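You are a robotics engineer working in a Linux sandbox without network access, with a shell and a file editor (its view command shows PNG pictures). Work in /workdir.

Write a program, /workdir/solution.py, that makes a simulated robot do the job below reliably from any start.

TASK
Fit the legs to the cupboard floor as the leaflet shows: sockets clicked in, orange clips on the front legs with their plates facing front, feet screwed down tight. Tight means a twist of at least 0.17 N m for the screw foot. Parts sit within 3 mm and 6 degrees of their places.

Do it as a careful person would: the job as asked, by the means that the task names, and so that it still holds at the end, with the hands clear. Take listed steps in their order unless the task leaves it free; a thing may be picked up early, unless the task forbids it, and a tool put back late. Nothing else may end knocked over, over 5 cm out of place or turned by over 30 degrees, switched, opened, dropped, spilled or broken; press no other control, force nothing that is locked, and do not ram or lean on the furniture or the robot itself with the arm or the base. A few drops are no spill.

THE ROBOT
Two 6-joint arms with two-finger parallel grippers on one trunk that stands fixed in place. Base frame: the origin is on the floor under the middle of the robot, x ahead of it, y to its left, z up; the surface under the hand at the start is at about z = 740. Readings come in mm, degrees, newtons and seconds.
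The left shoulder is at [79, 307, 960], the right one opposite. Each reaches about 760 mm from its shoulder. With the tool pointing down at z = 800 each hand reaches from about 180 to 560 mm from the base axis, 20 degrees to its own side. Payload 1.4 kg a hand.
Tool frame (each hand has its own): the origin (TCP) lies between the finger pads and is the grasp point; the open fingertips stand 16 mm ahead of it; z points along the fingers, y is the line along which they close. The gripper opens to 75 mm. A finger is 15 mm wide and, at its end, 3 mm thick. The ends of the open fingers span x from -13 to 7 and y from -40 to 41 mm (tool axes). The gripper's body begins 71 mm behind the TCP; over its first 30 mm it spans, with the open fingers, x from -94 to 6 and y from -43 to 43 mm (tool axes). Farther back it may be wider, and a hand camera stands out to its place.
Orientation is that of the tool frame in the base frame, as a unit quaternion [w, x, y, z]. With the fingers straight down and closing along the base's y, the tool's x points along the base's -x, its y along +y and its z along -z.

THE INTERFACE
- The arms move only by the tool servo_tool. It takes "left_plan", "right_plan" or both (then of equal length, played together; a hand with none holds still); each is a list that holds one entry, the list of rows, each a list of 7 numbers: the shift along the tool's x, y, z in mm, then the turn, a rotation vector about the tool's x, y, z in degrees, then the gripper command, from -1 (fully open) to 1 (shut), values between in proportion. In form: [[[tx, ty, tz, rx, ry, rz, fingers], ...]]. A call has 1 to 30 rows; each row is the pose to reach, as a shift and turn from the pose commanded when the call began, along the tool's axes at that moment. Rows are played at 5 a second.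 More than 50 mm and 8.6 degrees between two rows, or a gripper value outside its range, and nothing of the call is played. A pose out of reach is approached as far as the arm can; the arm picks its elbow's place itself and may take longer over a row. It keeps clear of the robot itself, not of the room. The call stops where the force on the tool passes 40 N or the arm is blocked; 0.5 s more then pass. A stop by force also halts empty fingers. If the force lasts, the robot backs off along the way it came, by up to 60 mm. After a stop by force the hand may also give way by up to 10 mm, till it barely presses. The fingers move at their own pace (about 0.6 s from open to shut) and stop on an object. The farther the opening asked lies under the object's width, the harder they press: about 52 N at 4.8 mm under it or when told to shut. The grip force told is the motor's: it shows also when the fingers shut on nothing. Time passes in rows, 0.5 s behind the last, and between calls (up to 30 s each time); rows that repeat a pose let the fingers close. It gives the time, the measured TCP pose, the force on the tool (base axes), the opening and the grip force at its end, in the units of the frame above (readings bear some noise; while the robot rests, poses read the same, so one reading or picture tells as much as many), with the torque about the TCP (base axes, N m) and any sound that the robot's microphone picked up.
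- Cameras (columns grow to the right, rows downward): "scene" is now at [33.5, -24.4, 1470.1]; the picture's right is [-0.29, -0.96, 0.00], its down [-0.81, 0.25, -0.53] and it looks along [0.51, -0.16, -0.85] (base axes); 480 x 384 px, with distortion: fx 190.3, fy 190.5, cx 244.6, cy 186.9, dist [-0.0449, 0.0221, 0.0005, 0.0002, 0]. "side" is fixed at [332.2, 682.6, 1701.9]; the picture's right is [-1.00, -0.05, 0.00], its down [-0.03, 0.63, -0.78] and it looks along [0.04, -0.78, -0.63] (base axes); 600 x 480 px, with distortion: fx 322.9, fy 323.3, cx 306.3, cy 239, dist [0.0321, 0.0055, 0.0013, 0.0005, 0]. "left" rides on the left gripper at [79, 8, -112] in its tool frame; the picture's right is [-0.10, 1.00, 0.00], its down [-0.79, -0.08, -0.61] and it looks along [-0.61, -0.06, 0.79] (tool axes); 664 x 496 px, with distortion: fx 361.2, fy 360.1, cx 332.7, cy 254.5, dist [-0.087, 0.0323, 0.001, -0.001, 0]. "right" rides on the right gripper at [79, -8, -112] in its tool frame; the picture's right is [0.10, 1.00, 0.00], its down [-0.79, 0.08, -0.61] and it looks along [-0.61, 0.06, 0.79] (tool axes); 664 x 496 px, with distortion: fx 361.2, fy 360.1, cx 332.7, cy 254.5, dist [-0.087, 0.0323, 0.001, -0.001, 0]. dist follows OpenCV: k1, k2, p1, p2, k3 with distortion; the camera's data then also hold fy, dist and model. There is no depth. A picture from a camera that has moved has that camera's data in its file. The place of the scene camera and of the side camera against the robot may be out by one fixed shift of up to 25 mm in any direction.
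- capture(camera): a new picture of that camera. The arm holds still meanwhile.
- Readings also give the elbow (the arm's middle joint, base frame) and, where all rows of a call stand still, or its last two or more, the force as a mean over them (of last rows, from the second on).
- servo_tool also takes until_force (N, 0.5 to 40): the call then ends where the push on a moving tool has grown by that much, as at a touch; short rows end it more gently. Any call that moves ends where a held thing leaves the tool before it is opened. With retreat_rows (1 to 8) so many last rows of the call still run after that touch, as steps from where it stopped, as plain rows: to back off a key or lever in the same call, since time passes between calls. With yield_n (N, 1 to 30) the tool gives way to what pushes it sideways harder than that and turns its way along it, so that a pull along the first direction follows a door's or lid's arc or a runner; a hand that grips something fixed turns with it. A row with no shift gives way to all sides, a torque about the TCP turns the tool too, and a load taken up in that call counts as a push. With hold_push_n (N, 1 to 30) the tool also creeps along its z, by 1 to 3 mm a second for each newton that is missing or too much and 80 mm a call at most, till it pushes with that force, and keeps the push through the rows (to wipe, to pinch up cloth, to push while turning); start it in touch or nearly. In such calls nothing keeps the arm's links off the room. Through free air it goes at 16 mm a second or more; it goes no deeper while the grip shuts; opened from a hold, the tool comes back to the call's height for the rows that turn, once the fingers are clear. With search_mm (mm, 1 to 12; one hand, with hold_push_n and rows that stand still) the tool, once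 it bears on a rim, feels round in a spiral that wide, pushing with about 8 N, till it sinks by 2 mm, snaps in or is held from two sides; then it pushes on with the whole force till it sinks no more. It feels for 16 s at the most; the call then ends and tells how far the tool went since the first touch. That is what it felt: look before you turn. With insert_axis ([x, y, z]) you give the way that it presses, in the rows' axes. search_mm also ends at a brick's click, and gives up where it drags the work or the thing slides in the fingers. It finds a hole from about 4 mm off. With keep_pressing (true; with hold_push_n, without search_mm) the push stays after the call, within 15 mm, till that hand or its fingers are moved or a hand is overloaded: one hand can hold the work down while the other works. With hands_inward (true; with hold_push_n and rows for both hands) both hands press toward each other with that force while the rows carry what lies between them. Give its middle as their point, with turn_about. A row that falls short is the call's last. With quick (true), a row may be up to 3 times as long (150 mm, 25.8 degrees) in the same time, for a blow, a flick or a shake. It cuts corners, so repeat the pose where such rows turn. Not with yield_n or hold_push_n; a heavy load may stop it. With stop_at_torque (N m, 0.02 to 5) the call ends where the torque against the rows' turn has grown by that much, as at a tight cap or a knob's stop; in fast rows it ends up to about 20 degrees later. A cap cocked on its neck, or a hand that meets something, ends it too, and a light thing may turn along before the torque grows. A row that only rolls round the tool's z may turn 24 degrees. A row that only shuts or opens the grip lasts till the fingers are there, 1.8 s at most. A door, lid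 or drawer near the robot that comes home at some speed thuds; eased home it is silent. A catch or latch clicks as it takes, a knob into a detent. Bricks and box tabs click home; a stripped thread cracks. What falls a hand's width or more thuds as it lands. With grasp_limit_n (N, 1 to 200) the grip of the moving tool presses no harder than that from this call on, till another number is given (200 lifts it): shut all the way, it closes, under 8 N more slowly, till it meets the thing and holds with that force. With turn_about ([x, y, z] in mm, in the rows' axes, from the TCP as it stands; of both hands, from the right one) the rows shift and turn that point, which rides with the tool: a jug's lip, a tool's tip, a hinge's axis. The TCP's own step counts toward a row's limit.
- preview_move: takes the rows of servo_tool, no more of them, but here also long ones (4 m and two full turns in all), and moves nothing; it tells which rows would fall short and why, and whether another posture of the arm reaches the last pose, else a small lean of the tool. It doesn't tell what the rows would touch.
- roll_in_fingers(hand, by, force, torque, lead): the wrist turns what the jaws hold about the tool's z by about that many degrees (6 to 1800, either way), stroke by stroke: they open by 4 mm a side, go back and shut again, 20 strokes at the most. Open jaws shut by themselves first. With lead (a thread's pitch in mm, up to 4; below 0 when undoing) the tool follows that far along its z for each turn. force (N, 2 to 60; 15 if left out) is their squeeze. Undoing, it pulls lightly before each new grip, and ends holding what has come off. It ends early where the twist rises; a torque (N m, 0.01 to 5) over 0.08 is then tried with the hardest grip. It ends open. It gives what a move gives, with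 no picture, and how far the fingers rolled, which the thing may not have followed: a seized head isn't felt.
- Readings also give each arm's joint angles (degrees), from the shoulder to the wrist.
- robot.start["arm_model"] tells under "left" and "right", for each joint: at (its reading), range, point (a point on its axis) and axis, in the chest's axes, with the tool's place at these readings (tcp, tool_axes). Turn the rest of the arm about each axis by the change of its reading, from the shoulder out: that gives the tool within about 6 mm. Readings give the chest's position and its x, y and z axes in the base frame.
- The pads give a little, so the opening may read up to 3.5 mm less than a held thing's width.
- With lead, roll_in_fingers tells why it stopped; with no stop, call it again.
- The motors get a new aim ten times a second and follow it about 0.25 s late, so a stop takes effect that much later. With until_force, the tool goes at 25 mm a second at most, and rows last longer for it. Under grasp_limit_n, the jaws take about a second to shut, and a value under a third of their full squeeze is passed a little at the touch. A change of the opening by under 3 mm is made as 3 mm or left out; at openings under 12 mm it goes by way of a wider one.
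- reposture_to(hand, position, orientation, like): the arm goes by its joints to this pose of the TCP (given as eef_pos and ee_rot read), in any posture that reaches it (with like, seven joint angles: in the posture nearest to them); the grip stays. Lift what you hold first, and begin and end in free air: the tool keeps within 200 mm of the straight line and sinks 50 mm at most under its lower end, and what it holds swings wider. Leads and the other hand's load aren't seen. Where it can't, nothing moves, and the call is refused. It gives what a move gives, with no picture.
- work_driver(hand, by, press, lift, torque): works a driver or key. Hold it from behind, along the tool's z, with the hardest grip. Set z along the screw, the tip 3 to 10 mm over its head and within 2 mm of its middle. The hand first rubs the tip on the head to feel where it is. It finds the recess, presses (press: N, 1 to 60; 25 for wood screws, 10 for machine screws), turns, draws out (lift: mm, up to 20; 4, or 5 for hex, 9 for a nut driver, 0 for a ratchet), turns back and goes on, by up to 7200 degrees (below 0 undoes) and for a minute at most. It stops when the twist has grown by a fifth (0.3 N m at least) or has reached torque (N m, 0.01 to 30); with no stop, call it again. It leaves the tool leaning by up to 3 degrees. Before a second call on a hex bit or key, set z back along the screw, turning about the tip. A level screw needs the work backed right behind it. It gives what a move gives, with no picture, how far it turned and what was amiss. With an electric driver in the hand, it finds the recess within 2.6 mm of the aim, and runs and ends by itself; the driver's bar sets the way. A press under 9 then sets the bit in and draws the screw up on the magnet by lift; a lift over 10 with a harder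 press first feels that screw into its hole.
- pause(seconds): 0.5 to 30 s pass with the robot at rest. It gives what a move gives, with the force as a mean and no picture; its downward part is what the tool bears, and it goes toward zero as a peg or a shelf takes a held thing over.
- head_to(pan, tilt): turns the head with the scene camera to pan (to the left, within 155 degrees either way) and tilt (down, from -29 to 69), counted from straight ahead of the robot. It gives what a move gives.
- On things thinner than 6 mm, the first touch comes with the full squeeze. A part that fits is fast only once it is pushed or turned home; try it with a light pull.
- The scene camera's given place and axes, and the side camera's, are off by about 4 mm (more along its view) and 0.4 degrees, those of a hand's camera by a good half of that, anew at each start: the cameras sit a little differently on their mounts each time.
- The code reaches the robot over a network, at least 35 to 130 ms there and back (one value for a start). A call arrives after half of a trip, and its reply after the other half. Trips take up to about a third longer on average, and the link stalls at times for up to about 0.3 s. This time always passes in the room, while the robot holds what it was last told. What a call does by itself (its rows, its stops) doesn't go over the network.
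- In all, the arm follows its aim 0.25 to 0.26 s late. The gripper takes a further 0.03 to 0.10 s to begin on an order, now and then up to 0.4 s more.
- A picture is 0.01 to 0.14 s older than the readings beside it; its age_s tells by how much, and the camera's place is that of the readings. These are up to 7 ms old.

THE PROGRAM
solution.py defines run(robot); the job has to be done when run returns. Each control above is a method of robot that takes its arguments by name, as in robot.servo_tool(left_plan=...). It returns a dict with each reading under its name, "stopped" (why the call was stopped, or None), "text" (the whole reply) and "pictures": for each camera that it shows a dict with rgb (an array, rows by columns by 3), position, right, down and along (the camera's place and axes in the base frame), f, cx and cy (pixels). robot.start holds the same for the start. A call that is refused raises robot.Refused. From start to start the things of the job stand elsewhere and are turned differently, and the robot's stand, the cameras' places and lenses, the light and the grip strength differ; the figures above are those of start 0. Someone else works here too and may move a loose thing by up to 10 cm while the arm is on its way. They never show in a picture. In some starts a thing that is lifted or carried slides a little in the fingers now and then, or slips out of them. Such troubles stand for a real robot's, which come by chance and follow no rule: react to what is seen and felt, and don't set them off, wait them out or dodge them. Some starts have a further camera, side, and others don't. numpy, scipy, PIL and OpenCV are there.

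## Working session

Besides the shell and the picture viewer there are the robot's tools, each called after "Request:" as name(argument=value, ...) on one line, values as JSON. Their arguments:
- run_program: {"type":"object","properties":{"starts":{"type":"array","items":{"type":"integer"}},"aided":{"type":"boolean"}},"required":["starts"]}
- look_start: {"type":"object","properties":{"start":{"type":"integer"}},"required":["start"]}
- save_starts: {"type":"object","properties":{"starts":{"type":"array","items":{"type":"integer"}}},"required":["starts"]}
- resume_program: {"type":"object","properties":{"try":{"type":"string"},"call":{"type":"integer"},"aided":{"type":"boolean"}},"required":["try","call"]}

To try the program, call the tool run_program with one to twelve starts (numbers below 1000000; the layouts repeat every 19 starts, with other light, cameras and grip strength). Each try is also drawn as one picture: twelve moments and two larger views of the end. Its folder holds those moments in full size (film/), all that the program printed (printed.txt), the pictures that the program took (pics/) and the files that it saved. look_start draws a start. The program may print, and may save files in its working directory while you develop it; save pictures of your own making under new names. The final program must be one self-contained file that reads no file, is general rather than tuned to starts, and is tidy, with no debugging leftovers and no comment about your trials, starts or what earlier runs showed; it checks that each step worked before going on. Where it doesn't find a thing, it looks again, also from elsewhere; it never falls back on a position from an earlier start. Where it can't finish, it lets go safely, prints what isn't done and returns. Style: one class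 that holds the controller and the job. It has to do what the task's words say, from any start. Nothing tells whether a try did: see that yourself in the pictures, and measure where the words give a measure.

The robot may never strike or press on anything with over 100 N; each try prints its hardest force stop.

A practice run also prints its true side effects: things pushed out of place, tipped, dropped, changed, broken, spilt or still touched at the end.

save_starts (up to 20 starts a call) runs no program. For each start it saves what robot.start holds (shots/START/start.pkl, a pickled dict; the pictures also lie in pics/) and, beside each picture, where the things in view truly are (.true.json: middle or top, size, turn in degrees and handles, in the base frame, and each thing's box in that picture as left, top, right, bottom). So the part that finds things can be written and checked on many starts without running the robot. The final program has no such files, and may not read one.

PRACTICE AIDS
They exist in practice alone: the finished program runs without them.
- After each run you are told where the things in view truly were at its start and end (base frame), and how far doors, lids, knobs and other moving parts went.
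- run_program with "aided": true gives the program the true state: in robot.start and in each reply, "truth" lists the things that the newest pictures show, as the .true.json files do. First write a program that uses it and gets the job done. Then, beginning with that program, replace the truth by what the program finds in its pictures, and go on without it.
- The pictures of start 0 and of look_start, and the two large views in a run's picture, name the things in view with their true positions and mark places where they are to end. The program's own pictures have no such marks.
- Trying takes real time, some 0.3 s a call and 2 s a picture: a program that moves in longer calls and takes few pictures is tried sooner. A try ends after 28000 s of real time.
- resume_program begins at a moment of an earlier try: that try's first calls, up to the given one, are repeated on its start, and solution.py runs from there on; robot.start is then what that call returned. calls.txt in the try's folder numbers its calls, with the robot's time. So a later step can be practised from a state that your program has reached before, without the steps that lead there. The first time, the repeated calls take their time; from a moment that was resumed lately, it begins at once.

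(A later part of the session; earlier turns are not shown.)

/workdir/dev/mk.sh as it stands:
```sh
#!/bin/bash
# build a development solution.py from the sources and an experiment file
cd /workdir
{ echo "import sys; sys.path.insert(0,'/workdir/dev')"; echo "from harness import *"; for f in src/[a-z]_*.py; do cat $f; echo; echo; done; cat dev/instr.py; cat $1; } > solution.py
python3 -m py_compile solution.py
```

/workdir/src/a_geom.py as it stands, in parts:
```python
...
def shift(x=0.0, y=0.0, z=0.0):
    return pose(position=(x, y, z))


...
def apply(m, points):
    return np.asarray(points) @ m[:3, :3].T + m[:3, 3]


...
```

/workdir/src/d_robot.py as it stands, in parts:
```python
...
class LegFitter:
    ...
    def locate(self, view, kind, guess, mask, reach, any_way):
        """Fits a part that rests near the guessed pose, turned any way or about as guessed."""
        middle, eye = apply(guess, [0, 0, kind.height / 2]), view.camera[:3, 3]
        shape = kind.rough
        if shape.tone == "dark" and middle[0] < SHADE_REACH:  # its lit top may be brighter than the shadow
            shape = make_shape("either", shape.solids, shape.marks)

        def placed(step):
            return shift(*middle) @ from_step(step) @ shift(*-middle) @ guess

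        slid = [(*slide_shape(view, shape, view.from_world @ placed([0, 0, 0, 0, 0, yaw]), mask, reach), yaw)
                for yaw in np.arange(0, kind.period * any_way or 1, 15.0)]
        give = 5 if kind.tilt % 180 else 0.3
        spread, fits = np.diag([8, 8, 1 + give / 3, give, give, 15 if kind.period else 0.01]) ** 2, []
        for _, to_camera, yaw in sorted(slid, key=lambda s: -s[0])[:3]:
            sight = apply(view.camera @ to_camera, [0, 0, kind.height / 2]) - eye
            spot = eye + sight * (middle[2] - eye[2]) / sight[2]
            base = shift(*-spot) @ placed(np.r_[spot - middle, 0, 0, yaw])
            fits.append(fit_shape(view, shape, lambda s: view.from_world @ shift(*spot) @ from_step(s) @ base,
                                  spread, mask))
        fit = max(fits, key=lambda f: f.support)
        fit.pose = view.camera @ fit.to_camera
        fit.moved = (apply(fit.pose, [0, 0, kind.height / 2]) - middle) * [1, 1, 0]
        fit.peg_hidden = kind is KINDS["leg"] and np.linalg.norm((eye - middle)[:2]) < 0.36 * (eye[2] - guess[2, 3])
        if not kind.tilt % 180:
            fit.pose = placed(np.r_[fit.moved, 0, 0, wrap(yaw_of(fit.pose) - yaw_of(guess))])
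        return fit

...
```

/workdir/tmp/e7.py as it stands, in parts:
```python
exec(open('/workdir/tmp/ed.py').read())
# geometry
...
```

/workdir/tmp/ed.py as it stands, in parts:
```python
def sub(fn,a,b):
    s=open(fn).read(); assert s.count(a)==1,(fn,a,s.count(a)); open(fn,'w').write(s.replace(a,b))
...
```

```bash
cd /workdir && sed -n 381,729p src/d_robot.py
```

```text
        sights = [view for view in views
                  if usable(view, view.robot, project(view, apply(view.from_world, corners))).mean() > 0.85]
        sights.sort(key=lambda view: np.linalg.norm(view.camera[:3, 3] - guess[:3, 3]))
        sights = [(view, self.mask(view) if kind.tilt else view.robot) for view in sights[:3]]
        if kind.tilt and sights:  # a fallen part has to look the same way in all views
            fits = [self.locate(view, kind, guess, mask, 2 + kind.height // 2, True) for view, mask in sights]
            guess = max(fits, key=lambda f: f.support * min(f.count, 50)).pose
        fits = [self.locate(view, kind, guess, mask, 8, not kind.tilt) for view, mask in sights]
        agreeing = [f for f in fits if f.count >= 20 and np.linalg.norm(f.moved) < 15]
        if not agreeing:
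            return 0.0, None
        best = max(agreeing, key=lambda f: f.support - 0.15 * f.peg_hidden)
        supports = [best.support] + [f.support for f in agreeing] + [0.4] * (len(fits) - len(agreeing))
        part = Record(name=kind.name, kind=kind, pose=best.pose, corner=None, done=False)
        return np.mean(supports) - 0.05 * (kind is not KINDS[kind.name]), part

    def find_parts(self, views, name, guesses):
        """Adds the missing parts of a name from those guesses that the views bear out best."""
        added = []
        for support, part in sorted((self.weigh(views, *guess) for guess in guesses), key=lambda found: -found[0]):
            if support > 0.62 and self.missing(name):
                others = [self.middle_of(p) for p in self.parts if p.name == name]
                if all(np.linalg.norm((other - self.middle_of(part))[:2]) > 30 for other in others):
                    self.parts.append(part)
                    added.append(part)
        return added

    def find_leaflet(self, views):
        x, y, _ = self.state[FLOOR_STATE]
        ring = rectangle(148, LEAFLET_HALF, 0) + [148, 0, 0]
        frame = pose(turn(1, LEAFLET_LEAN - 90), (0, 0, TABLE))
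        found = sheet_candidates(views, ring, frame, x + np.arange(130, 400, 10.0), y + np.arange(-200, 201, 14.0),
                                 np.arange(-20, 21, 4.0), 4)
        places = np.array([p.pose[:3, 3] for p in self.parts]).reshape(-1, 3)
        for x, y, yaw in found:
            behind, across, _ = apply(inverse(upright(x, y, TABLE, yaw)), places).T
            if not np.any((behind > 0) & (np.abs(across) < LEAFLET_HALF)):
                self.leaflets.append(upright(x, y, TABLE, yaw))
                return

    def find_jig(self, views):
        """Notes the neighbouring jig, known by its green rim and tab, and its leaflet as things to keep off."""
        spots = []
        for view in views:
            sight = rays(view, view.green[usable(view, view.robot, view.green)]) @ view.camera[:3, :3].T
            sight = sight[sight[:, 2] < -0.3]
            spots.append((view.camera[:3, 3] + sight * (TABLE + 8 - view.camera[2, 3]) / sight[:, 2:])[:, :2])
        spots = np.concatenate(spots)
        spots = spots[np.all((spots > [200, 150]) & (spots < [700, 600]), 1)]
        if len(spots) > 100:
            tip = np.percentile(spots[:, 1], 2)
            jig = shift(np.median(spots[spots[:, 1] < tip + 8, 0]), tip, TABLE)
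            places = apply(inverse(jig), np.array([p.pose[:3, 3] for p in self.parts]).reshape(-1, 3))
            if np.all(to_box(places, *JIG_BOXES[0]) > 0):
                self.jig = jig
                self.leaflets.append(jig @ shift(*JIG_LEAFLET))

    # ------------------------------------------------------------ keeping clear

    def clearance(self, points, ignore=(), ground=True):
        """Distance from sets of world points (..., n, 3) to the nearest known obstacle, up to 60 mm."""
        gaps = np.minimum(to_robot(points), 60)
        for leaflet in self.leaflets:
            local = apply(inverse(leaflet @ pose(turn(1, LEAFLET_LEAN))), points)
            gaps = np.minimum(gaps, to_box(local, (0, -LEAFLET_HALF, 0), (150, LEAFLET_HALF, 300)) - 6)
        low = points[..., 2] < FLOOR_TOP + 180
        points, near = points[low], [gaps[low]]
        if ground:
            near.append(points[:, 2] - TABLE)
            near.append(to_box(apply(inverse(self.floor()), points), -np.r_[FLOOR_HALF, 30], np.r_[FLOOR_HALF, 0]))
        if self.jig is not None:
            near += [to_box(points - self.jig[:3, 3], *bounds) for bounds in JIG_BOXES]
        bounds = points.min(0, initial=np.inf) - 96, points.max(0, initial=-np.inf) + 96
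        for part in self.parts:
            x, y, z = middle = self.middle_of(part)
            around = np.all((bounds[0] < middle) & (middle < bounds[1]))
            if around and not self.in_hand(part) and not any(part is other for other in ignore):
                near += [to_post(points, x, y, radius, z - part.kind.height / 2 + top) for radius, top in part.kind.tiers]
        gaps[low] = np.min(near, 0)
        return gaps.min(-1)

    def widest(self, hand):
        return max(self.opening(hand), 37.5 * (1 - self.fingers[hand]))

    def load_points(self, hand):
        """Points over the hand and what it holds, in the tool's frame."""
        points, part = gripper_points(self.widest(hand)), self.held[hand]
        if part is not None:
            rings = [circle(radius, z, 10) for radius, top in KINDS[part.name].tiers for z in (0, top / 2, top)]
            points = np.r_[points, apply(part.grasp, np.concatenate(rings))]
        return points

    def load_gap(self, hand, tools):
        """How near the hand or what it holds comes to the robot itself at true tool poses."""
        placed = apply_each(tools, self.load_points(hand))
        return np.minimum(to_robot(placed).min(-1), self.robot_gap(hand, tools, self.widest(hand)))

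    def raised(self, hand, tool, height):
        """Joints for the tool lifted to a height, shifted or leant as far as the arm needs for that."""
        outward = tool[:2, 3] - [60, -300 * SIDE[hand]]
        outward /= np.linalg.norm(outward)
        options, changes = [], itertools.product(range(-80, 200, 20), range(0, 41, 5))
        for back, lean in sorted(changes, key=lambda change: abs(change[0]) + 4 * change[1]):
            leant = from_step([0, 0, 0, outward[1] * lean, -outward[0] * lean, 0])[:3, :3] @ tool[:3, :3]
            options.append(pose(leant, np.r_[tool[:2, 3] - back * outward, max(height, tool[2, 3])]))
        for option in np.array(options)[self.room(hand, np.array(options)) > 3]:
            if self.load_gap(hand, option) > 10:
                return self.joints_for(hand, option)
        return None

    def ascent(self, hand, tool, height):
        """Joints on the way from a pose up to a height: first out from under the robot's shelf, then up."""
        if tool[2, 3] >= height:
            return []
        upward = np.array([shift(z=z) @ tool for z in np.linspace(0, height - tool[2, 3], 8)])
        out = next((x for x in range(0, 120, 8) if self.load_gap(hand, shift(x) @ upward).min() > 8), 0)
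        tool = shift(out) @ tool
        return [self.joints_for(hand, tool)][:out] + [self.raised(hand, tool, height)]

    def route(self, hand, goal):
        """Joint readings along a clear way to the goal, or None."""
        start, first, last = self.tool(hand), self.joints(hand), self.joints_for(hand, goal)
        if np.isnan(last).any():
            return None
        points, best = self.load_points(hand), (6, None)

        def gaps_at(tools):
            return np.minimum(self.clearance(apply_each(tools, points)), self.load_gap(hand, tools))

        tips = apply_each(np.array([start, goal]), points)
        ends, moves = gaps_at(np.array([start, goal])), tips[1] - tips[0]
        cruise = TABLE + 110 + max(start[2, 3] - tips[0, :, 2].min(), goal[2, 3] - tips[1, :, 2].min())
        heights = list(np.arange(cruise, cruise + 130, 25)) + [cruise - 25, cruise - 50, 0]
        if np.linalg.norm(moves, axis=1).max() < 80 or np.linalg.norm(moves[:, :2], axis=1).max() < 30:
            heights.insert(0, 0)
        for tuck, height in itertools.product((0, 130), heights):
            via = [self.raised(hand, shift(-tuck) @ self.tool(hand, (first + last) / 2), height)] if tuck else []
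            stops = [first, *self.ascent(hand, start, height), *via, *self.ascent(hand, goal, height)[::-1], last]
            if any(stop is None or np.isnan(stop).any() for stop in stops):
                continue
            way = self.way_through(hand, stops)
            tools = np.array([self.tool(hand, joints) for joints in way])
            placed, gaps = apply_each(tools, points), gaps_at(tools)
            moved = [np.linalg.norm(placed - placed[i], axis=-1).min(-1) for i in (0, -1)]
            gap = gaps[gaps < np.minimum(ends[0] + 0.15 * moved[0], ends[1] + 0.15 * moved[1]) - 3].min(initial=30)
            if gap >= 25:
                return way
            best = max(best, (gap, way), key=lambda option: option[0])
        return best[1]

    @staticmethod
    def way_through(hand, stops):
        way = stops[:1]
        for a, b in zip(stops, stops[1:]):
            length = np.linalg.norm((arm_frames(hand, a)[-1] - arm_frames(hand, b)[-1])[:3, 3])
            way += list(np.linspace(a, b, int(max(length / 12, np.abs(b - a).max() / 3)) + 2)[1:])
        return way

    # ------------------------------------------------------------ moving

    def servo(self, hand, steps, **options):
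        rows = [[float(v) for v in step] + [self.fingers[hand]] for step in steps]
        try:
            reply = self.robot.servo_tool(**{hand + "_plan": [rows]}, **options)
        except self.robot.Refused as refusal:
            raise Setback(f"a move was refused ({refusal})") from refusal
        self.now.update(reply)
        self.clicks += any(word in str(reply.get("heard")) for word in ("snap", "click"))
        part = self.held[hand]
        if part is not None and self.opening(hand) < part.kind.width - 6:
            self.held[hand] = None
            self.forget(part, self.tool(hand)[:2, 3])
            raise Setback(f"a {part.name} slipped out of the fingers")
        return reply

    def follow(self, hand, way, stride=32.0, **options):
        """Plays a fine list of joint readings in rows of at most stride mm. False if it was stopped."""
        poses, rows = [self.reading(hand)] + [arm_frames(hand, joints)[-1] for joints in way], []
        last = poses[0]
        for here, following in zip(poses[1:], poses[2:] + [None]):
            step = None if following is None else to_step(inverse(last) @ following)
            if step is None or np.linalg.norm(step[:3]) > stride or np.linalg.norm(step[3:]) > 8:
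                pieces = int(np.max(np.linalg.norm(to_step(inverse(last) @ here).reshape(2, 3), axis=1) / [45, 8])) + 1
                rows += [between(last, here, (i + 1) / pieces) for i in range(pieces)]
                last = here
        origin = poses[0]
        while rows:
            count = 1
            while count < min(len(rows), 30) and np.linalg.norm(to_step(inverse(origin) @ rows[count])[3:]) < 60:
                count += 1
            if self.servo(hand, [to_step(inverse(origin) @ row) for row in rows[:count]], **options)["stopped"]:
                return False
            origin, rows = rows[count - 1], rows[count:]
        return True

    def travel(self, hand, goal):
        """Goes to a true tool pose clear of everything known, the other arm out of the way."""
        for _ in range(2):
            way = self.route(hand, goal)
            if way is None:
                return False
            self.follow(hand, way)
            miss = to_step(inverse(goal) @ self.tool(hand))
            if np.linalg.norm(miss[:3]) < 8 and np.linalg.norm(miss[3:]) < 4:
                return True
        return False

    def line(self, hand, goal, stride=12.0, **options):
        """Goes straight to a nearby true tool pose."""
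        start = self.tool(hand)
        size = np.linalg.norm(to_step(inverse(start) @ goal).reshape(2, 3), axis=1)
        count = int(max(size[0] / stride, size[1] / 6)) + 1
        way = [self.joints_for(hand, between(start, goal, (i + 1) / count)) for i in range(count)]
        way = [joints for joints in way if not np.isnan(joints).any()]
        return self.follow(hand, way, stride, **options) and len(way) == count

    def settle(self, hand, goal, point=PAD, mm=0.7, degrees=0.7, tries=6, **options):
        """Goes to a nearby pose and corrects for the joints' friction, judged at a tool point."""
        for _ in range(tries):
            if not self.line(hand, goal, **options):
                return False
            here = self.tool(hand)
            miss = (apply(goal, point) - apply(here, point)) * [1, 1, 0.5]
            if np.linalg.norm(miss) < mm and np.linalg.norm(to_step(inverse(goal) @ here)[3:]) < degrees:
                return True
        return np.linalg.norm(miss) < 3 * mm

    def set_fingers(self, hand, opening, **options):
        self.fingers[hand] = float(np.clip(1 - opening / 37.5, -1, 1))
        return self.servo(hand, [np.zeros(6)], **options)

    def park(self, hand):
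        goal = tool_pose((270, -400 * SIDE[hand], 970), -25 * SIDE[hand], 0)
        return np.linalg.norm((goal - self.tool(hand))[:3, 3]) < 20 or self.travel(hand, goal)

    def take_turn(self, hand):
        """Sends the other arm out of this one's way."""
        return self.park("left" if hand == "right" else "right")

    # ------------------------------------------------------------ the survey

    def look_from(self, hand, position, heading, pitch):
        """A view from a pose given as for the right hand; the left takes its mirror image."""
        x, y, z = position
        goal = tool_pose((x, y * SIDE[hand], z), heading * SIDE[hand], pitch)
        joints = self.raised(hand, goal, z)
        if joints is not None:
            self.travel(hand, self.tool(hand, joints))
        return self.photograph(hand)

    def look_at(self, hand, point, distance, heading=None):
        """A view of a point from about that far, along about that heading if one is given; None if out of reach."""
        aim = apply(self.camera_mount(hand, self.state), np.array([0, -0.25, 0.97]) * distance)
        tools = shift(*point) @ LEANS @ shift(*PAD) @ shift(*-aim)
        costs = self.awkwardness(hand, tools, 75, 0, [], wanted=40) + (PITCHES / 15) ** 2
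        costs += self.blindness(hand, tools, (max(point[0] - distance / 4, SHELF_EDGE[0]), point[1], TABLE))
        if heading is not None:
            costs += (wrap(HEADINGS - heading)[:, None] / 25) ** 2
        best = np.unravel_index(costs.argmin(), costs.shape)
        if np.isinf(costs[best]) or not self.take_turn(hand) or not self.travel(hand, tools[best]):
            return None
        return self.photograph(hand)

    def survey(self):
        """Learns the arms' errors on the floor's holes and finds the parts."""
        views = []
        for hand in SIDE:
            self.park(hand)
        for hand in SIDE:
            self.take_turn(hand)
            fingers_seen = learnt = False
            for outlook in FLOOR_VIEWS + [SHELF_VIEW] + BENCH_VIEWS:
                view = self.look_from(hand, *outlook)
                fingers_seen = fingers_seen or self.see_fingers(view)
                if learnt:
                    self.see_floor(view)
                else:
                    learnt = self.floor_known and self.search_floor(view, False) or self.search_floor(view, True)
                if outlook is SHELF_VIEW:
                    self.see_shelf(view)
                views.append(view)
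        if not self.floor_known:
            return False
        for view in views:
            self.aim(view)
        for name in ("leg", "socket", "clip", "foot"):
            self.find_parts(views, name, self.guesses(views, [KINDS[name]], *BENCH_GRID))
        self.find_leaflet(views)
        self.find_jig(views)
        borne = np.array([*apply(self.floor(), rectangle(*FLOOR_HALF, 0)), *(p.pose[:3, 3] for p in self.parts)])
        self.bench = cv2.convexHull(borne[:, :2].astype(np.float32))  # the table surely reaches this far
        for name in KINDS:
            if self.missing(name):
                self.search(name)
        return True

    def find_strays(self, views, name, xs, ys):
        """Looks for missing parts however they may have come to rest, also on their corners."""
        kind = KINDS[name]
        guesses = [(kind, self.seat(name, corner) @ shift(z=z)) for corner in self.open_corners(name)
                   for z in (THREAD_START * (name == "foot"), kind.travel) if self.fitted(name, corner) is None]
        if kind.shape.tone == "dark" and xs[0] < SHADE_REACH:  # no dark part stands out in the shelf's shadow
            spots = box([SHELF_HIGH[0] + 17], ys[::4], [TABLE])
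            guesses += [(kind, shift(*spot)) for spot in spots if self.clearance(spot[None] + [0, 0, 30]) > 10]
        for kinds in [kind], [k for k in DROPPED if k.name == name]:
            guesses += self.guesses(views, kinds, xs, ys)
        return self.find_parts(views, name, guesses)

    def search(self, name):
        """Looks for the missing parts of a name: round the place where one was lost, then all over the bench."""
        near, views = self.lost_at.pop(name, None), []

        def look(hand, x, y, distance, heading):
            view = self.look_at(hand, (x, y, TABLE), distance, heading)
            if view is not None:
                self.see_floor(view)
                views.append(view)

        def find(hand, xs, ys):
            fallen = [part for part in self.find_strays(views, name, xs, ys) if part.kind is not KINDS[name]]
            for part in fallen:
                look(hand, *self.middle_of(part)[:2], 230, None)
            if fallen:
                self.parts = [p for p in self.parts if not any(p is part for part in fallen)]
                self.find_strays(views, name, xs, ys)

        if near is not None:
            hand, span = "left" if near[1] > 0 else "right", np.arange(-170, 171, 4.0)
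            self.set_fingers(hand, 75)
            for heading in (-45, 45, 0):
                look(hand, *near, 380, heading)
            find(hand, near[0] + span, near[1] + span)
        for hand in SIDE:
            if self.missing(name):
                self.set_fingers(hand, 75)
                for (x, y), heading in itertools.product(SEARCH_SPOTS, (-30, 60)):
                    look(hand, x, y * SIDE[hand], 340, (heading - 20 * (self.setbacks % 4)) * SIDE[hand])
                find(hand, *BENCH_GRID)

    def find_floor(self, view):
        """True if a view shows the floor where it is expected; else the floor is looked for anew from farther off."""
        if self.see_floor(view):
            return True
        middle = self.floor()[:3, 3]
        for heading in (0, 45, -45):
            view = self.look_at(view.hand, middle, 420, heading) or view
            if self.see_floor(view) or self.search_floor(view, True):
                return False
        raise Setback("the cupboard floor can't be made out")
```

```bash
cd /workdir && sed -n 1,260p src/e_job.py
```

```text
    # ------------------------------------------------------------ choosing grasps

    def awkwardness(self, hand, tools, opening, rise, ignore, wanted=12):
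        """How hard it is for a hand to come down by rise to each of these tool poses; inf if it can't."""
        room = np.minimum(self.room(hand, tools), self.room(hand, lifted(tools, rise)))
        costs, near = np.full(room.shape, np.inf), room > 2
        if near.any():
            points, tools = gripper_points(opening), tools[near]
            tops = lifted(tools, rise)
            own = np.minimum(self.robot_gap(hand, tools, opening), self.robot_gap(hand, tops, opening))
            gaps = [0.6 * own - 1.5, self.clearance(apply_each(tools, points[points[:, 2] < -10]), ignore)]
            for share in (0, 0.4, 0.8) if np.any(tops[:, 0, 3] > tools[:, 0, 3] + 5) else (0,):
                gaps.append(self.clearance(apply_each(tools + share * (tops - tools), points), ignore, ground=False))
            gap = np.min(gaps, 0)
            sway = np.nan_to_num(arm_joints(hand, tools)[:, 4] - 90)
            cost = 30 / room[near] + np.maximum(wanted - gap, 0) ** 2 / wanted + (sway / 40) ** 2
            costs[near] = np.where(gap > -3, cost, np.inf)
        return costs

    def blindness(self, hand, tools, point):
        """How badly the robot's shelf hides a point from the camera at each of these tool poses."""
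        eyes = (tools @ self.mount[hand])[..., :3, 3]
        return np.clip(6 - shelf_gap(eyes, np.subtract(point, eyes)) / 2, 0, 20)

    def lean_costs(self, hand, point, opening, rise, ignore):
        """Awkwardness of each heading and pitch for a hand whose pads meet at a point."""
        tools = shift(*point) @ LEANS
        costs = self.awkwardness(hand, tools, opening, rise, ignore) + ((PITCHES - 18) / 22) ** 2
        return costs + np.minimum(self.blindness(hand, lifted(tools, rise), point), 5)

    def table_costs(self, part, place):
        kind = part.kind
        return {hand: self.lean_costs(hand, apply(place, [0, 0, kind.grip]), kind.opening, kind.rise, [part])
                for hand in SIDE}

    def corner_costs(self, name, corner):
        kind, ignore = KINDS[name], self.stack(corner) + [p for p in self.loose(name) if self.on_floor(p)]
        point = apply(self.seat(name, corner), [0, 0, kind.grip])
        overhead = 25 * (name == "leg") * (PITCHES < -5)  # held like that, a leg hides its square peg from the camera
        return {hand: self.lean_costs(hand, point, kind.width + 14, kind.travel + kind.hover, ignore) + overhead
                for hand in SIDE}

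    def on_floor(self, part):
        return self.ground_height(part.pose[:3, 3]) > TABLE

    def repeat_costs(self, hand, part, headings):
        """What speaks against headings from which the hand has tried for this part before."""
        earlier = [heading for by, heading, spot in self.tried
                   if by == hand and np.linalg.norm(spot - part.pose[:3, 3]) < 25]
        return 6 * np.exp(-(wrap(np.subtract.outer(headings, earlier)) / 25) ** 2).sum(-1)

    def grip_costs(self, hand, part, place):
        costs = self.repeat_costs(hand, part, HEADINGS)
        if part.name == "clip":  # the fingers have to keep off its plate and its gap
            skew = np.abs(wrap(HEADINGS - yaw_of(place) - 90, 180))
            costs += np.where(skew < 33, (skew / 12) ** 2, np.inf)
        return costs[:, None]

    def pair_up(self, part, start, pick_costs, end, put_costs):
        """The cheapest grasp that serves at both ends, given each hand's costs there."""
        period, ways = part.kind.period or 7.5, []
        steps = {int(round((yaw_of(end) - yaw_of(start) + spin) / 7.5)) for spin in np.arange(0, 360, period)}
        for hand in SIDE:
            costs = pick_costs[hand] + self.grip_costs(hand, part, start)
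            costs += np.min([np.roll(put_costs[hand], -step, 0) for step in steps], 0)
            heading, pitch = np.unravel_index(costs.argmin(), costs.shape)
            ways.append(Record(part=part, hand=hand, lean=LEANS[heading, pitch, :3, :3], cost=costs[heading, pitch],
                               corner=None, place=end))
        return min(ways, key=lambda way: way.cost)

    def free_places(self, part):
        """Places where a part can be stood for a while, the handiest for both arms first."""
        spots = [apply(self.floor(), [x, 5, 0]) for x in (0, -50, 50) if part.name != "foot"]
        spots += sorted(box(range(240, 480, 40), range(-280, 281, 40), [TABLE]), key=lambda s: np.hypot(s[0] - 300, s[1]))
        places = []
        for spot in spots:
            clear = self.clearance(spot + [[0, 0, 5]], [part], ground=False) > 50
            level = np.all(self.ground_height(spot + circle(45, 0, 12)) == round(spot[2]))
            borne = cv2.pointPolygonTest(self.bench, tuple(spot[:2]), False) > 0
            if clear and level and borne and all(np.linalg.norm(spot - p[:3, 3]) > 45 for p in places):
                places.append(upright(*spot))
        return places[:10]

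    def effort(self, part, corner):
        """Roughly what it takes to pick a part up and to put one on a corner."""
        ends = self.table_costs(part, part.pose), self.corner_costs(part.name, corner)
        return sum(min(60, *(costs[hand].min() for hand in SIDE)) for costs in ends)

    def first_of(self, moves):
        """Which move to make first: an easy one that is not in the way of the others, or that they would hinder."""
        efforts, harm = np.array([self.effort(*move) for move in moves]), np.zeros((len(moves), len(moves)))
        for i, j in itertools.permutations(range(len(moves)), 2):
            part, corner = moves[i]
            place, part.pose, part.corner = part.pose, np.eye(4), corner
            harm[i, j] = self.effort(*moves[j]) - efforts[j]
            part.pose, part.corner = place, None
        on_floor = np.array([self.on_floor(part) for part, _ in moves])
        return np.argmin((harm - harm.T).sum(1) + (efforts / 13) ** 3 - 150 * on_floor)

    def plan(self, name):
        """The next move: a loose part straight to a free corner, or first to a place where it is easier to take."""
        parts, corners = [p for p in self.loose(name) if not p.kind.tilt], self.open_corners(name)
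        picks = [self.table_costs(part, part.pose) for part in parts]
        puts = {corner: self.corner_costs(name, corner) for corner in corners}
        ways = {(index, corner): self.pair_up(part, part.pose, picks[index], self.seat(name, corner), puts[corner])
                for index, part in enumerate(parts) for corner in corners}
        pairings = [list(enumerate(order)) for order in itertools.permutations(corners, len(parts))]
        pairing = min(pairings, key=lambda pairs: sum(min(ways[pair].cost, 40) for pair in pairs))

        index, corner = pairing[self.first_of([(parts[index], corner) for index, corner in pairing])]
        part, best = parts[index], ways[index, corner]
        best.corner = corner
        best.cost += 25 * (name == "leg" and part.pose[0, 3] < SHADE_REACH)  # its peg doesn't show in the shadow
        for place in self.free_places(part) if best.cost > 20 else []:
            there = self.table_costs(part, place)
            for yaw in np.arange(0, part.kind.period or 1, 15):
                rest = place @ upright(0, 0, 0, yaw)
                way = self.pair_up(part, part.pose, picks[index], rest, there)
                way.cost += 8 + self.pair_up(part, rest, there, self.seat(name, corner), puts[corner]).cost
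                best = min(best, way, key=lambda option: option.cost)
        if np.isinf(best.cost):
            self.forget(part, part.pose[:2, 3])
            raise Setback(f"no hand can take a {name} to its corner")
        return best

    def plan_righting(self, part):
        """The grasp across a fallen part and a place to turn it toward upright, or else to lay it more handily."""
        kind, spins, ways = part.kind, np.arange(0, 360, part.kind.flats), []
        holds = np.array([tool_pose((0, 0, kind.grip), side, angle) @ shift(*-PAD)
                          for side in (-90, 90) for angle in range(-180, 180, 5)])
        tools, point = part.pose @ pose(turn(2, spins))[:, None] @ holds, apply(part.pose, [0, 0, kind.grip])
        tips = apply_each(tools, np.concatenate(finger_solids(kind.opening)))
        either = np.where(self.clearance(tips, [part]) > 1, (lean_of(tools) / 40) ** 2, np.inf)
        either += (tools[..., 2, 1] / 0.2) ** 2
        for hand in SIDE:
            picks = either + self.awkwardness(hand, tools, kind.opening, kind.rise, [part], 8)
            picks += self.repeat_costs(hand, part, heading_of(tools))
            picks += self.blindness(hand, lifted(tools, kind.rise), point)
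            some = np.flatnonzero(np.isfinite(picks).any(0))
            ends = itertools.product(self.free_places(part)[:5], (kind.righted, kind.tilt))
            for place, tilt in ends if len(some) else []:
                puts = place @ pose(turn(2, HEADINGS[::2]))[:, None] @ resting(kind, tilt) @ holds[some]
                puts = self.awkwardness(hand, puts, kind.width + 14, 30, [part], 8) + (lean_of(puts) / 40) ** 2
                costs = picks[:, some] + puts.min(0) + 35 * (tilt == kind.tilt)
                spin, hold = np.unravel_index(costs.argmin(), costs.shape)
                ways.append(Record(part=part, hand=hand, lean=tools[spin, some[hold], :3, :3], cost=costs[spin, hold],
                                   place=place, rest=resting(kind, tilt, -spins[spin])))
        best = min(ways, key=lambda way: way.cost, default=None)
        if best is None or np.isinf(best.cost):
            self.forget(part, point[:2])
            raise Setback(f"no hand can stand a fallen {part.name} up")
        return best

    def handiest(self, hand, poses, rise, ignore):
        """Which of these poses of the held part is the handiest."""
        part = self.held[hand]
        costs = self.awkwardness(hand, np.array(poses) @ inverse(part.grasp), part.kind.width + 14, rise, ignore)
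        return None if np.isinf(costs.min()) else costs.argmin()

    # ------------------------------------------------------------ taking hold

    def see_part(self, view, part):
        """Corrects a loose part's place from a view. Gives how far it was off, or None if it isn't seen."""
        if shelf_gap(view.camera[:3, 3], self.middle_of(part) - view.camera[:3, 3]) < 0:
            return None
        fit = self.locate(view, part.kind, part.pose, self.mask(view, [part], part), 36, not part.kind.tilt)
        if fit.support < 0.6 or fit.count < 25:
            return None
        moved, spun = np.linalg.norm(fit.moved), abs(wrap(yaw_of(fit.pose) - yaw_of(part.pose), 90))
        part.pose = shift(*fit.moved) @ part.pose if fit.peg_hidden and moved < 7 and spun > 10 else fit.pose
        return moved

    def see_held(self, view):
        """Corrects how the held part sits in the fingers from a view."""
        part = self.held[view.hand]
        pivot = shift(*apply(inverse(part.grasp), PAD))
        axes, mask = pose(part.grasp[:3, :3].T), self.mask(view, [part], part)

        def place(x):
            return part.grasp @ pivot @ axes @ from_step(x[:6]) @ inverse(axes) @ upright(0, 0, 0, x[6]) @ inverse(pivot)

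        def fit_within(spread, reaches):
            return fit_shape(view, part.kind.shape, lambda x: view.from_tool @ place(x), spread, mask, reaches=reaches)

        fit = fit_within(part.spread, (5, 3, 2.5, 2.5))
        for scale, reaches in ((1, (10, 7, 5, 3, 2.5)), (2, (22, 16, 11, 7, 5, 3, 2.5))):
            if fit.support < 0.88:
                wider = fit_within(np.diag(scale * GRASP_SPREAD) ** 2, reaches)
                fit = wider if wider.support > fit.support + 0.08 else fit
        if fit.support > 0.55:
            part.grasp, part.spread = place(fit.x), fit.covariance + np.diag(0.15 * GRASP_SPREAD) ** 2

    def pick(self, hand, part, lean):
        kind = part.kind
        self.tried.append((hand, heading_of(lean), part.pose[:3, 3]))
        self.take_turn(hand)
        self.fingers[hand] = 1 - kind.opening / 37.5

        def grip_pose(rise=0.0):
            return lifted(pose(lean, apply(part.pose, [0, 0, kind.grip])) @ shift(*-PAD), rise)

        def hover():
            if np.isinf(self.awkwardness(hand, grip_pose()[None], kind.opening, kind.rise, [part])[0]):
                raise Setback(f"a {part.name} has to be taken another way")
            if not self.travel(hand, grip_pose(kind.rise)):
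                raise Setback(f"the way to a {part.name} is blocked")

        for _ in range(3):
            hover()
            moved = self.see_part(self.photograph(hand), part)
            if moved is None:
                view = self.look_at(hand, self.middle_of(part), 240)
                if view is None or self.see_part(view, part) is None:
                    self.forget(part, part.pose[:2, 3])
                    raise Setback(f"a {part.name} is not where it was")
                hover()
            if moved is None or moved < 7:
                break
        self.line(hand, grip_pose(kind.rise))
        if not self.settle(hand, grip_pose(), mm=1.2, degrees=1.5, tries=4, until_force=16):
            raise Setback(f"the fingers did not get round a {part.name}")
        self.set_fingers(hand, 0, grasp_limit_n=200)
        if not kind.width - 5 < self.opening(hand) < kind.width + 3:
            self.set_fingers(hand, kind.opening)
            self.forget(part, part.pose[:2, 3])
            raise Setback(f"the fingers missed a {part.name}")
        part.grasp, part.spread = inverse(self.tool(hand)) @ part.pose, np.diag(GRASP_SPREAD) ** 2
        part.grasp[1, 3] -= apply(part.grasp, [0, 0, kind.grip])[1]
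        self.held[hand] = part
        self.see_held(self.photograph(hand))
        self.line(hand, lifted(self.tool(hand), max(28, kind.travel + 8) if self.on_floor(part) else 28))

    def let_go(self, hand):
        part, self.held[hand] = self.held[hand], None
        self.set_fingers(hand, part.kind.width + 14)

    def rise(self, hand, mm):
        self.line(hand, shift(z=mm) @ self.tool(hand))

    def set_down(self, hand, poses):
        """Puts the held part down in the handiest of these poses. False if the hand can't get to any."""
        part, choice = self.held[hand], self.handiest(hand, poses, 30, [])
        if choice is None or not self.travel(hand, shift(z=25) @ poses[choice] @ inverse(part.grasp)):
            return False
        view = self.photograph(hand)
        self.see_floor(view)
        self.see_held(view)
        goal = poses[choice] @ inverse(part.grasp)
        self.settle(hand, shift(z=8) @ goal, mm=1.5, tries=3)
        self.line(hand, shift(z=-12) @ goal, 2, until_force=8)
        part.pose = shift(*(self.tool(hand) @ part.grasp - poses[choice])[:2, 3]) @ poses[choice]
        self.let_go(hand)
        self.rise(hand, KINDS[part.name].rise + 10)
        if part.kind.tilt:
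            self.forget(part, part.pose[:2, 3])
        else:
            part.kind = KINDS[part.name]
        return True

    def stand_up(self, part):
```

```bash
cd /workdir && sed -n 261,495p src/e_job.py; cat tmp/t77.py
```

```text
        way = self.plan_righting(part)
        self.pick(way.hand, part, way.lean)
        if not self.set_down(way.hand, way.place @ pose(turn(2, HEADINGS)) @ way.rest):
            raise Setback(f"a fallen {part.name} can't be brought to a free place")

    # ------------------------------------------------------------ fitting

    def look(self, hand):
        """Measures the held part and the floor in one view. False if the hand had to go and look for the floor."""
        view = self.photograph(hand)
        self.see_held(view)
        return self.find_floor(view)

    def line_up(self, hand, corner):
        """Brings the held part over a corner. Gives the turn at which it is to go in."""
        part = self.held[hand]
        kind, above = part.kind, part.kind.travel + part.kind.hover
        spins = np.arange(0, 360, kind.period or 7.5)
        if part.name == "clip":  # screwing the foot on will drag it back, the farther the more the hand leans
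            spins = spins + 3 + min(abs(self.plan_strokes(corner).pitch), 30) / 10
        asides = [-0.5 * np.array(CORNERS[corner])] if part.name == "leg" else []  # a leg hides its own socket
        for aside in asides + [(0, 0)] * 4:
            seat = self.seat(part.name, corner)
            choice = self.handiest(hand, [seat @ upright(0, 0, 0, spin) for spin in spins], above, self.stack(corner))
            if choice is None:
                break
            goal = upright(*aside, above, spins[choice])
            if self.travel(hand, seat @ goal @ inverse(part.grasp)) and self.look(hand):
                if np.linalg.norm(self.held_offset(hand, corner) - [0, 0, above]) < 7:
                    return spins[choice]
        raise Setback(f"the {part.name} can't be brought over its corner")

    def held_offset(self, hand, corner):
        part = self.held[hand]
        return (inverse(self.seat(part.name, corner)) @ self.tool(hand) @ part.grasp)[:3, 3]

    def insert(self, hand, corner):
        """Pushes the held part home at a corner, trying again to one side where it meets the rim."""
        part, spin = self.held[hand], self.line_up(hand, corner)
        kind, home = part.kind, THREAD_START * (part.name == "foot")

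        def goal(x, y, z):
            return self.seat(part.name, corner) @ upright(x, y, z, spin) @ inverse(part.grasp)

        odds, rims = 1 / (1 + np.sum(PECKS ** 2, 1) / 2.5) ** 2.5, [kind.travel]
        for attempt in range(15):
            if attempt % 3 == 0:
                self.settle(hand, goal(0, 0, kind.travel + 5), part.grasp[:3, 3], mm=1.0, tries=4)
                if not self.look(hand):
                    spin = self.line_up(hand, corner)
            aim = PECKS[(catch_chance(PECKS[:, None] - PECKS, kind.slack, 0.4) @ odds).argmax()]
            self.settle(hand, goal(*aim, kind.travel + 2), part.grasp[:3, 3], mm=0.5)
            tried, clicks = self.held_offset(hand, corner)[:2], self.clicks
            for push in (kind.push, kind.push + 8):
                self.line(hand, goal(*aim, home - 24), 3, until_force=push)
                self.loosen_floor(0.4, 0.15)
                *aim, height = self.held_offset(hand, corner)
                if self.clicks > clicks if part.name == "socket" else height < home + 2.5:
                    return self.leave_fitted(hand, corner, spin)
                if height > np.median(rims) - 3:
                    rims.append(height)
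                    break
            odds *= 1 - 0.85 * catch_chance(PECKS - tried, kind.slack, 0.25)
            self.rise(hand, kind.travel + 4 - height)
        raise Setback(f"the {part.name} would not go in")

    def leave_fitted(self, hand, corner, spin):
        """Lets go of a part at its corner and checks by eye that it sits right."""
        part = self.held[hand]
        kind, home = KINDS[part.name], THREAD_START * (part.name == "foot")
        yaw = wrap(yaw_of(inverse(self.floor()) @ self.tool(hand) @ part.grasp), kind.period) if kind.period else 0
        part.kind, part.corner, part.pose = kind, corner, upright(0, 0, home, yaw)
        self.let_go(hand)
        self.rise(hand, 12 if part.name == "foot" else kind.travel + 20)
        view = self.photograph(hand)
        self.see_floor(view)
        self.inspect(view, part)
        askew = part.name == "clip" and abs(yaw_of(part.pose) - spin) > 2 + 0.5 * self.setbacks
        if part.name == "socket":
            part.pose = np.eye(4)
        elif part.pose[2, 3] > home + 4 or askew:
            part.pose, part.corner = self.pose_of(part), None
            raise Setback(f"the {part.name} does not sit right")
        part.done = part.name != "foot"

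    def inspect(self, view, part):
        """Measures the height and turn of a part at its corner. False if it can't be made out."""
        base = view.from_world @ self.pose_of(part)
        spread = np.diag([0.7, 0.7, 4, 0.5, 0.5, 6 if part.kind.period else 0.01]) ** 2
        mask = view.robot if part.name == "foot" else self.mask(view, [part], part)
        fits = [fit_shape(view, part.kind.shape, lambda x: base @ from_step(x), spread, mask, reaches=reaches)
                for reaches in ((5, 3, 2.5, 2.5), (16, 11, 7, 5, 3, 2.5))]
        fit = fits[int(fits[1].support > fits[0].support + 0.08)]
        if fit.support < 0.6 or fit.count < 30:
            return False
        part.pose = part.pose @ upright(0, 0, fit.x[2], fit.x[5])
        return True

    # ------------------------------------------------------------ screwing

    def plan_strokes(self, corner):
        """The hand, pitch and range of headings that turn a corner's foot with the longest easy stroke."""
        tools = shift(*apply(self.seat("foot", corner), [0, 0, KINDS["foot"].grip])) @ LEANS
        plans = []
        for hand in SIDE:
            costs = self.awkwardness(hand, tools, 68, THREAD_START + 22, self.stack(corner))
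            for pitch, first in itertools.product(range(len(PITCHES)), range(len(HEADINGS))):
                worst = np.maximum.accumulate(np.roll(costs[:, pitch], -first)[:21])
                merits = 40 * np.log(np.arange(21) + 1e-3) - 3 * worst - abs(PITCHES[pitch])
                steps = merits.argmax()
                plans.append(Record(merit=merits[steps], hand=hand, pitch=PITCHES[pitch],
                                    end=HEADINGS[first], start=HEADINGS[first] + 7.5 * steps))
        best = max(plans, key=lambda plan: plan.merit)
        if np.isinf(best.merit) or best.start == best.end:
            raise Setback("no hand can turn a foot")
        return best

    def screw(self, part):
        """Turns a foot down its thread, stroke by stroke, till it is tight."""
        plan = self.plan_strokes(part.corner)
        hand, grip = plan.hand, KINDS["foot"].grip

        def at(heading, rise=0.0):
            return tool_pose(apply(self.pose_of(part), [0, 0, grip + rise]), heading, plan.pitch) @ shift(*-PAD)

        def heading_now():
            middle = (plan.start + plan.end) / 2
            return middle + wrap(heading_of(self.tool(hand)) - middle)

        def swing(end, step, lead, **options):
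            start, origin = heading_now(), inverse(self.reading(hand))
            headings = np.linspace(start, end, int(abs(end - start) / step) + 2)[1:]
            joints = [self.joints_for(hand, at(h, lead * (h - start) / 360)) for h in headings]
            rows = [to_step(origin @ arm_frames(hand, j)[-1]) for j in joints if not np.isnan(j).any()]
            stopped = self.servo(hand, rows or [np.zeros(6)], **options)["stopped"]
            return stopped, start - heading_now()

        self.take_turn(hand)
        self.fingers[hand] = 1 - 68 / 37.5
        if not (self.travel(hand, at(plan.start, 22)) and self.find_floor(self.photograph(hand))):
            raise Setback("the hand did not get over a foot")
        self.line(hand, at(plan.start, 22))
        turned, stops = 0.0, 0
        while turned < 2600 and stops < 6 and not part.done:
            self.settle(hand, at(plan.start), mm=1.5, degrees=2, tries=2)
            view = self.photograph(hand)
            self.loosen_floor(0.5, 0.2)
            if not any([self.see_floor(view), self.inspect(view, part)]):
                raise Setback("a foot can't be made out")
            self.settle(hand, at(plan.start), mm=1.0, degrees=2, tries=3)
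            last = stops > 0 and part.pose[2, 3] < 2.5
            self.set_fingers(hand, 0, grasp_limit_n=22 if last else 18)
            if not 45 < self.opening(hand) < 53:
                self.set_fingers(hand, 68)
                raise Setback("the fingers missed a foot")
            if last:
                stopped, angle = swing(max(plan.end, plan.start - 40), 2, 0, stop_at_torque=0.3)
                part.done = bool(stopped)
            else:
                stopped, angle = swing(plan.end, 7.5, THREAD_PITCH, stop_at_torque=0.2)
            stops = stops + 1 if stopped else 0
            turned += max(angle, 10)
            part.pose = shift(z=max(part.pose[2, 3] - THREAD_PITCH * angle / 360, 0))
            self.set_fingers(hand, 68)
            if not part.done:
                swing(plan.start, 14, 0, quick=True)
        self.rise(hand, 30)
        if not part.done:
            raise Setback("a foot did not come tight")

    # ------------------------------------------------------------ the job

    def fit_next(self, name):
        unturned = [p for p in self.parts if p.name == "foot" and p.corner is not None and not p.done]
        if unturned:
            return self.screw(unturned[0])
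        if self.missing(name):
            self.search(name)
        if not self.loose(name):
            raise Setback(f"a {name} can't be found")
        for part in self.loose(name):
            if part.kind.tilt and (self.on_floor(part) or all(p.kind.tilt for p in self.loose(name))):
                return self.stand_up(part)
        way = self.plan(name)
        self.pick(way.hand, way.part, way.lean)
        if way.corner is not None:
            self.insert(way.hand, way.corner)
            if name == "foot":
                self.screw(way.part)
        else:
            spins = np.arange(0, 360, KINDS[name].period or 7.5)
            if not self.set_down(way.hand, [way.place @ upright(0, 0, 0, spin) for spin in spins]):
                raise Setback(f"the {name} can't be brought to a free place")

    def free_hands(self):
        """Lifts the hands off the work and puts down whatever they still hold."""
        for hand in SIDE:
            part = self.held[hand]
            if self.tool(hand)[2, 3] < FLOOR_TOP + 140:
                self.rise(hand, 28)
            if part is not None:
                rests = pose(turn(2, HEADINGS)) @ resting(part.kind, part.kind.tilt, part.kind.spin)
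                if not any(self.set_down(hand, place @ rests) for place in self.free_places(part)):
                    self.line(hand, shift(z=TABLE - self.tool(hand)[2, 3]) @ self.tool(hand), 4, until_force=8)
                    self.let_go(hand)
                    self.forget(part, self.tool(hand)[:2, 3])
                    self.rise(hand, 60)

    def fit_all(self, name):
        """Fits all parts of a name, starting afresh after each setback. False if it has to give up."""
        self.setbacks, troubled = 0, False
        for _ in range(30):
            if not self.open_corners(name) or self.setbacks >= 10:
                break
            try:
                if troubled:
                    self.free_hands()
                troubled = False
                self.fit_next(name)
            except Setback as setback:
                print(f"Trying again: {setback}.")
                self.setbacks, troubled = self.setbacks + 1, True
        return not self.open_corners(name)

    def run(self):
        try:
            if self.survey():
                all(self.fit_all(name) for name in KINDS)
            self.free_hands()
            for hand in SIDE:
                self.park(hand)
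        except Setback as setback:
            print(f"Stopping: {setback}.")
        left = [f"{len(self.open_corners(name))} x {name}" for name in KINDS if self.open_corners(name)]
        print("Not done: " + ", ".join(left) if left else "All legs are fitted.")
exec(open('/workdir/dev/sn.py').read())
_w=LegFitter.weigh; W=[]
def w(s,*a):
    r=_w(s,*a)
    if r[1] is not None: W.append((round(float(r[0]),2),s.middle_of(r[1]).round().astype(int).tolist(),r[1].kind.tilt,round(tilt_of(r[1].pose))))
    return r
LegFitter.weigh=w
def test(run,st,name,c,sets):
    S=Snaps(run,st)
    for ns in sets:
        V=[S.at(n,'after')[1] for n in ns]; f=S.fitter(ns[-1],'after'); f.tried=[]
        f.parts=[p for p in f.parts if not(p.name==name and p.corner is None and p.kind.tilt and np.linalg.norm(f.middle_of(p)[:2]-c)<40)]
        for p in f.parts: p.kind=next(k for k in [*KINDS.values(),*DROPPED] if k.name==p.name and k.tilt==p.kind.tilt)
        f.bench=cv2.convexHull(np.array([*apply(f.floor(),rectangle(*FLOOR_HALF,0)),*(p.pose[:3,3] for p in f.parts)])[:,:2].astype(np.float32))
        for v in V: v.ground_height=f.ground_height; f.aim(v)
        t=time.time(); W.clear(); P=f.find_strays(V,name,*BENCH_GRID); W.sort(reverse=True)
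        on=[x for x in W if np.linalg.norm(np.array(x[1][:2])-c)<25]; off=[x for x in W if x not in on]
        print(st,c,ns[0],ns[-1],on[:2],'| false',off[:1],round(time.time()-t),end=' ')
        if P and P[0].kind.tilt:
            t=time.time()
            try: r=f.plan_righting(P[0]); print(r.hand,_hp(r.lean),round(np.degrees(np.arcsin(r.lean[2,1]))),round(tilt_of(r.rest)),round(r.cost,1),round(time.time()-t),end='')
            except Setback: print('NOWAY',end='')
        print()
if sys.argv[1]=='a':
    test(26,76,'socket',(446,25),[range(25,28),range(28,36),range(36,44)])
    test(26,79,'socket',(436,38),[range(38,41),range(41,49),range(49,57)])
    test(26,81,'socket',(494,166),[range(25,28),range(28,36),range(36,44)])
else:
    test(21,26,'socket',(408,225),[range(45,48),range(49,52),range(60,68)])
    test(23,34,'socket',(202,330),[range(40,44)])
    test(26,76,'socket',(570,74),[range(103,107)])
    test(23,26,'leg',(214,-255),[range(68,72)])
    test(21,25,'leg',(501,-215),[range(71,79),range(79,87)])
    test(21,31,'leg',(566,-306),[range(62,65)])
```

```bash
cd /workdir && cat tmp/ed.py && cat > tmp/e8.py <<'EOF'
exec(open('/workdir/tmp/ed.py').read())
sub(D, '''        fit.pose = view.camera @ fit.to_camera
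        fit.moved =''', '''        fit.pose, corners = view.camera @ fit.to_camera, np.concatenate(kind.solids)
        sunk = apply(guess, corners)[:, 2].min() - apply(fit.pose, corners)[:, 2].min()
        fit.pose = shift(*(middle - eye) * sunk / (middle - eye)[2]) @ fit.pose
        fit.moved =''')
EOF
python3 tmp/e8.py && dev/mk.sh dev/x8.py && (python3 tmp/t77.py a > tmp/a.txt 2>&1 & python3 tmp/t77.py b > tmp/b.txt 2>&1; wait; cat tmp/a.txt tmp/b.txt)
```

```text
def sub(fn,a,b):
    s=open(fn).read(); assert s.count(a)==1,(fn,a,s.count(a)); open(fn,'w').write(s.replace(a,b))
def cut(fn,a,b,new):
    s=open(fn).read(); assert s.count(a)==1,(fn,a,s.count(a)); i=s.index(a); j=s.index(b,i+1) if b else len(s); open(fn,'w').write(s[:i]+new+s[j:])
A,B,C,D,E=['/workdir/src/'+n+'.py' for n in('a_geom','b_parts','c_vision','d_robot','e_job')]
76 (446, 25) 25 27 [(0.72, [447, 25, 766], 33, 34), (0.72, [447, 25, 766], 33, 34)] | false [(0.88, [395, 84, 758], 180, 180)] 7 left (43.6, -1) 0 0 2.9 1
76 (446, 25) 28 35 [(0.65, [446, 25, 766], 33, 35), (0.65, [446, 25, 766], 33, 35)] | false [(0.61, [695, -106, 766], 131, 130)] 8 left (43.0, 0) -1 0 2.9 1
76 (446, 25) 36 43 [(0.8, [446, 26, 766], 33, 34), (0.8, [446, 26, 766], 33, 34)] | false [(0.81, [399, 95, 768], 63, 44)] 7 left (43.7, -1) 0 0 3.0 1
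79 (436, 38) 38 40 [(0.8, [437, 37, 766], 33, 34), (0.8, [437, 37, 766], 33, 34)] | false [(0.61, [380, 63, 768], 33, 29)] 5 left (-60.7, -24) -17 0 4.6 1
79 (436, 38) 41 48 [(0.87, [437, 38, 766], 33, 34), (0.87, [437, 38, 766], 33, 34)] | false [(0.53, [662, 113, 766], 63, 65)] 7 left (-60.7, -20) -16 0 4.5 1
79 (436, 38) 49 56 [(0.88, [437, 39, 766], 33, 34), (0.88, [437, 39, 766], 33, 34)] | false [(0.96, [251, 111, 758], 0, 0)] 6 left (-60.2, -19) -16 0 4.3 1
81 (494, 166) 25 27 [(0.81, [496, 167, 766], 131, 132), (0.81, [496, 167, 766], 131, 132)] | false [(0.64, [373, -171, 785], 63, 66)] 6 left (61.6, 7) -27 100 7.4 1
81 (494, 166) 28 35 [(0.78, [495, 165, 766], 131, 131), (0.78, [495, 165, 766], 131, 131)] | false [(0.56, [389, 169, 767], 108, 108)] 5 left (61.8, 7) -27 100 7.4 1
81 (494, 166) 36 43 [(0.81, [495, 167, 766], 131, 132), (0.46, [489, 156, 771], 63, 60)] | false [(0.57, [773, 61, 770], 63, 67)] 6 left (61.4, 8) -28 100 7.8 1
26 (408, 225) 45 47 [(0.75, [413, 225, 764], 108, 110), (0.53, [410, 220, 758], 0, 0)] | false [(0.45, [271, 404, 766], 108, 105)] 7 NOWAY
26 (408, 225) 49 51 [(0.67, [412, 224, 763], 108, 109), (0.54, [396, 217, 758], 180, 180)] | false [(0.77, [259, -52, 776], 0, 0)] 5 NOWAY
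26 (408, 225) 60 67 [(0.76, [410, 225, 764], 108, 110), (0.58, [409, 226, 766], 131, 138)] | false [(0.55, [172, 87, 768], 33, 28)] 6 NOWAY
34 (202, 330) 40 43 [(0.76, [204, 328, 764], 108, 110), (0.76, [204, 328, 764], 108, 110)] | false [(0.53, [358, 337, 765], 108, 119)] 6 NOWAY
76 (570, 74) 103 106 [(0.9, [572, 75, 758], 180, 180), (0.9, [572, 75, 758], 180, 180)] | false [(0.71, [442, 27, 767], 33, 30)] 10 left (-60.2, -40) 0 112 3.8 0
26 (214, -255) 68 71 [(0.78, [214, -254, 758], 95.5, 98), (0.5, [217, -254, 786], 0, 0)] | false [(0.45, [181, -442, 786], 0, 0)] 5 right (-79.7, 22) -15 0 31.9 1
25 (501, -215) 71 78 [(0.75, [502, -218, 756], 95.5, 95), (0.63, [502, -218, 756], 95.5, 95)] | false [(0.49, [500, 225, 786], 0, 0)] 7 NOWAY
25 (501, -215) 79 86 [(0.77, [501, -201, 761], 95.5, 102)] | false [(0.43, [199, -389, 786], 0, 0)] 7 right (34.1, -46) -6 0 8.3 1
31 (566, -306) 62 64 [(0.87, [568, -308, 756], 95.5, 96), (0.87, [568, -308, 756], 95.5, 95)] | false [(0.55, [376, 135, 786], 0, 0)] 4 NOWAY
```

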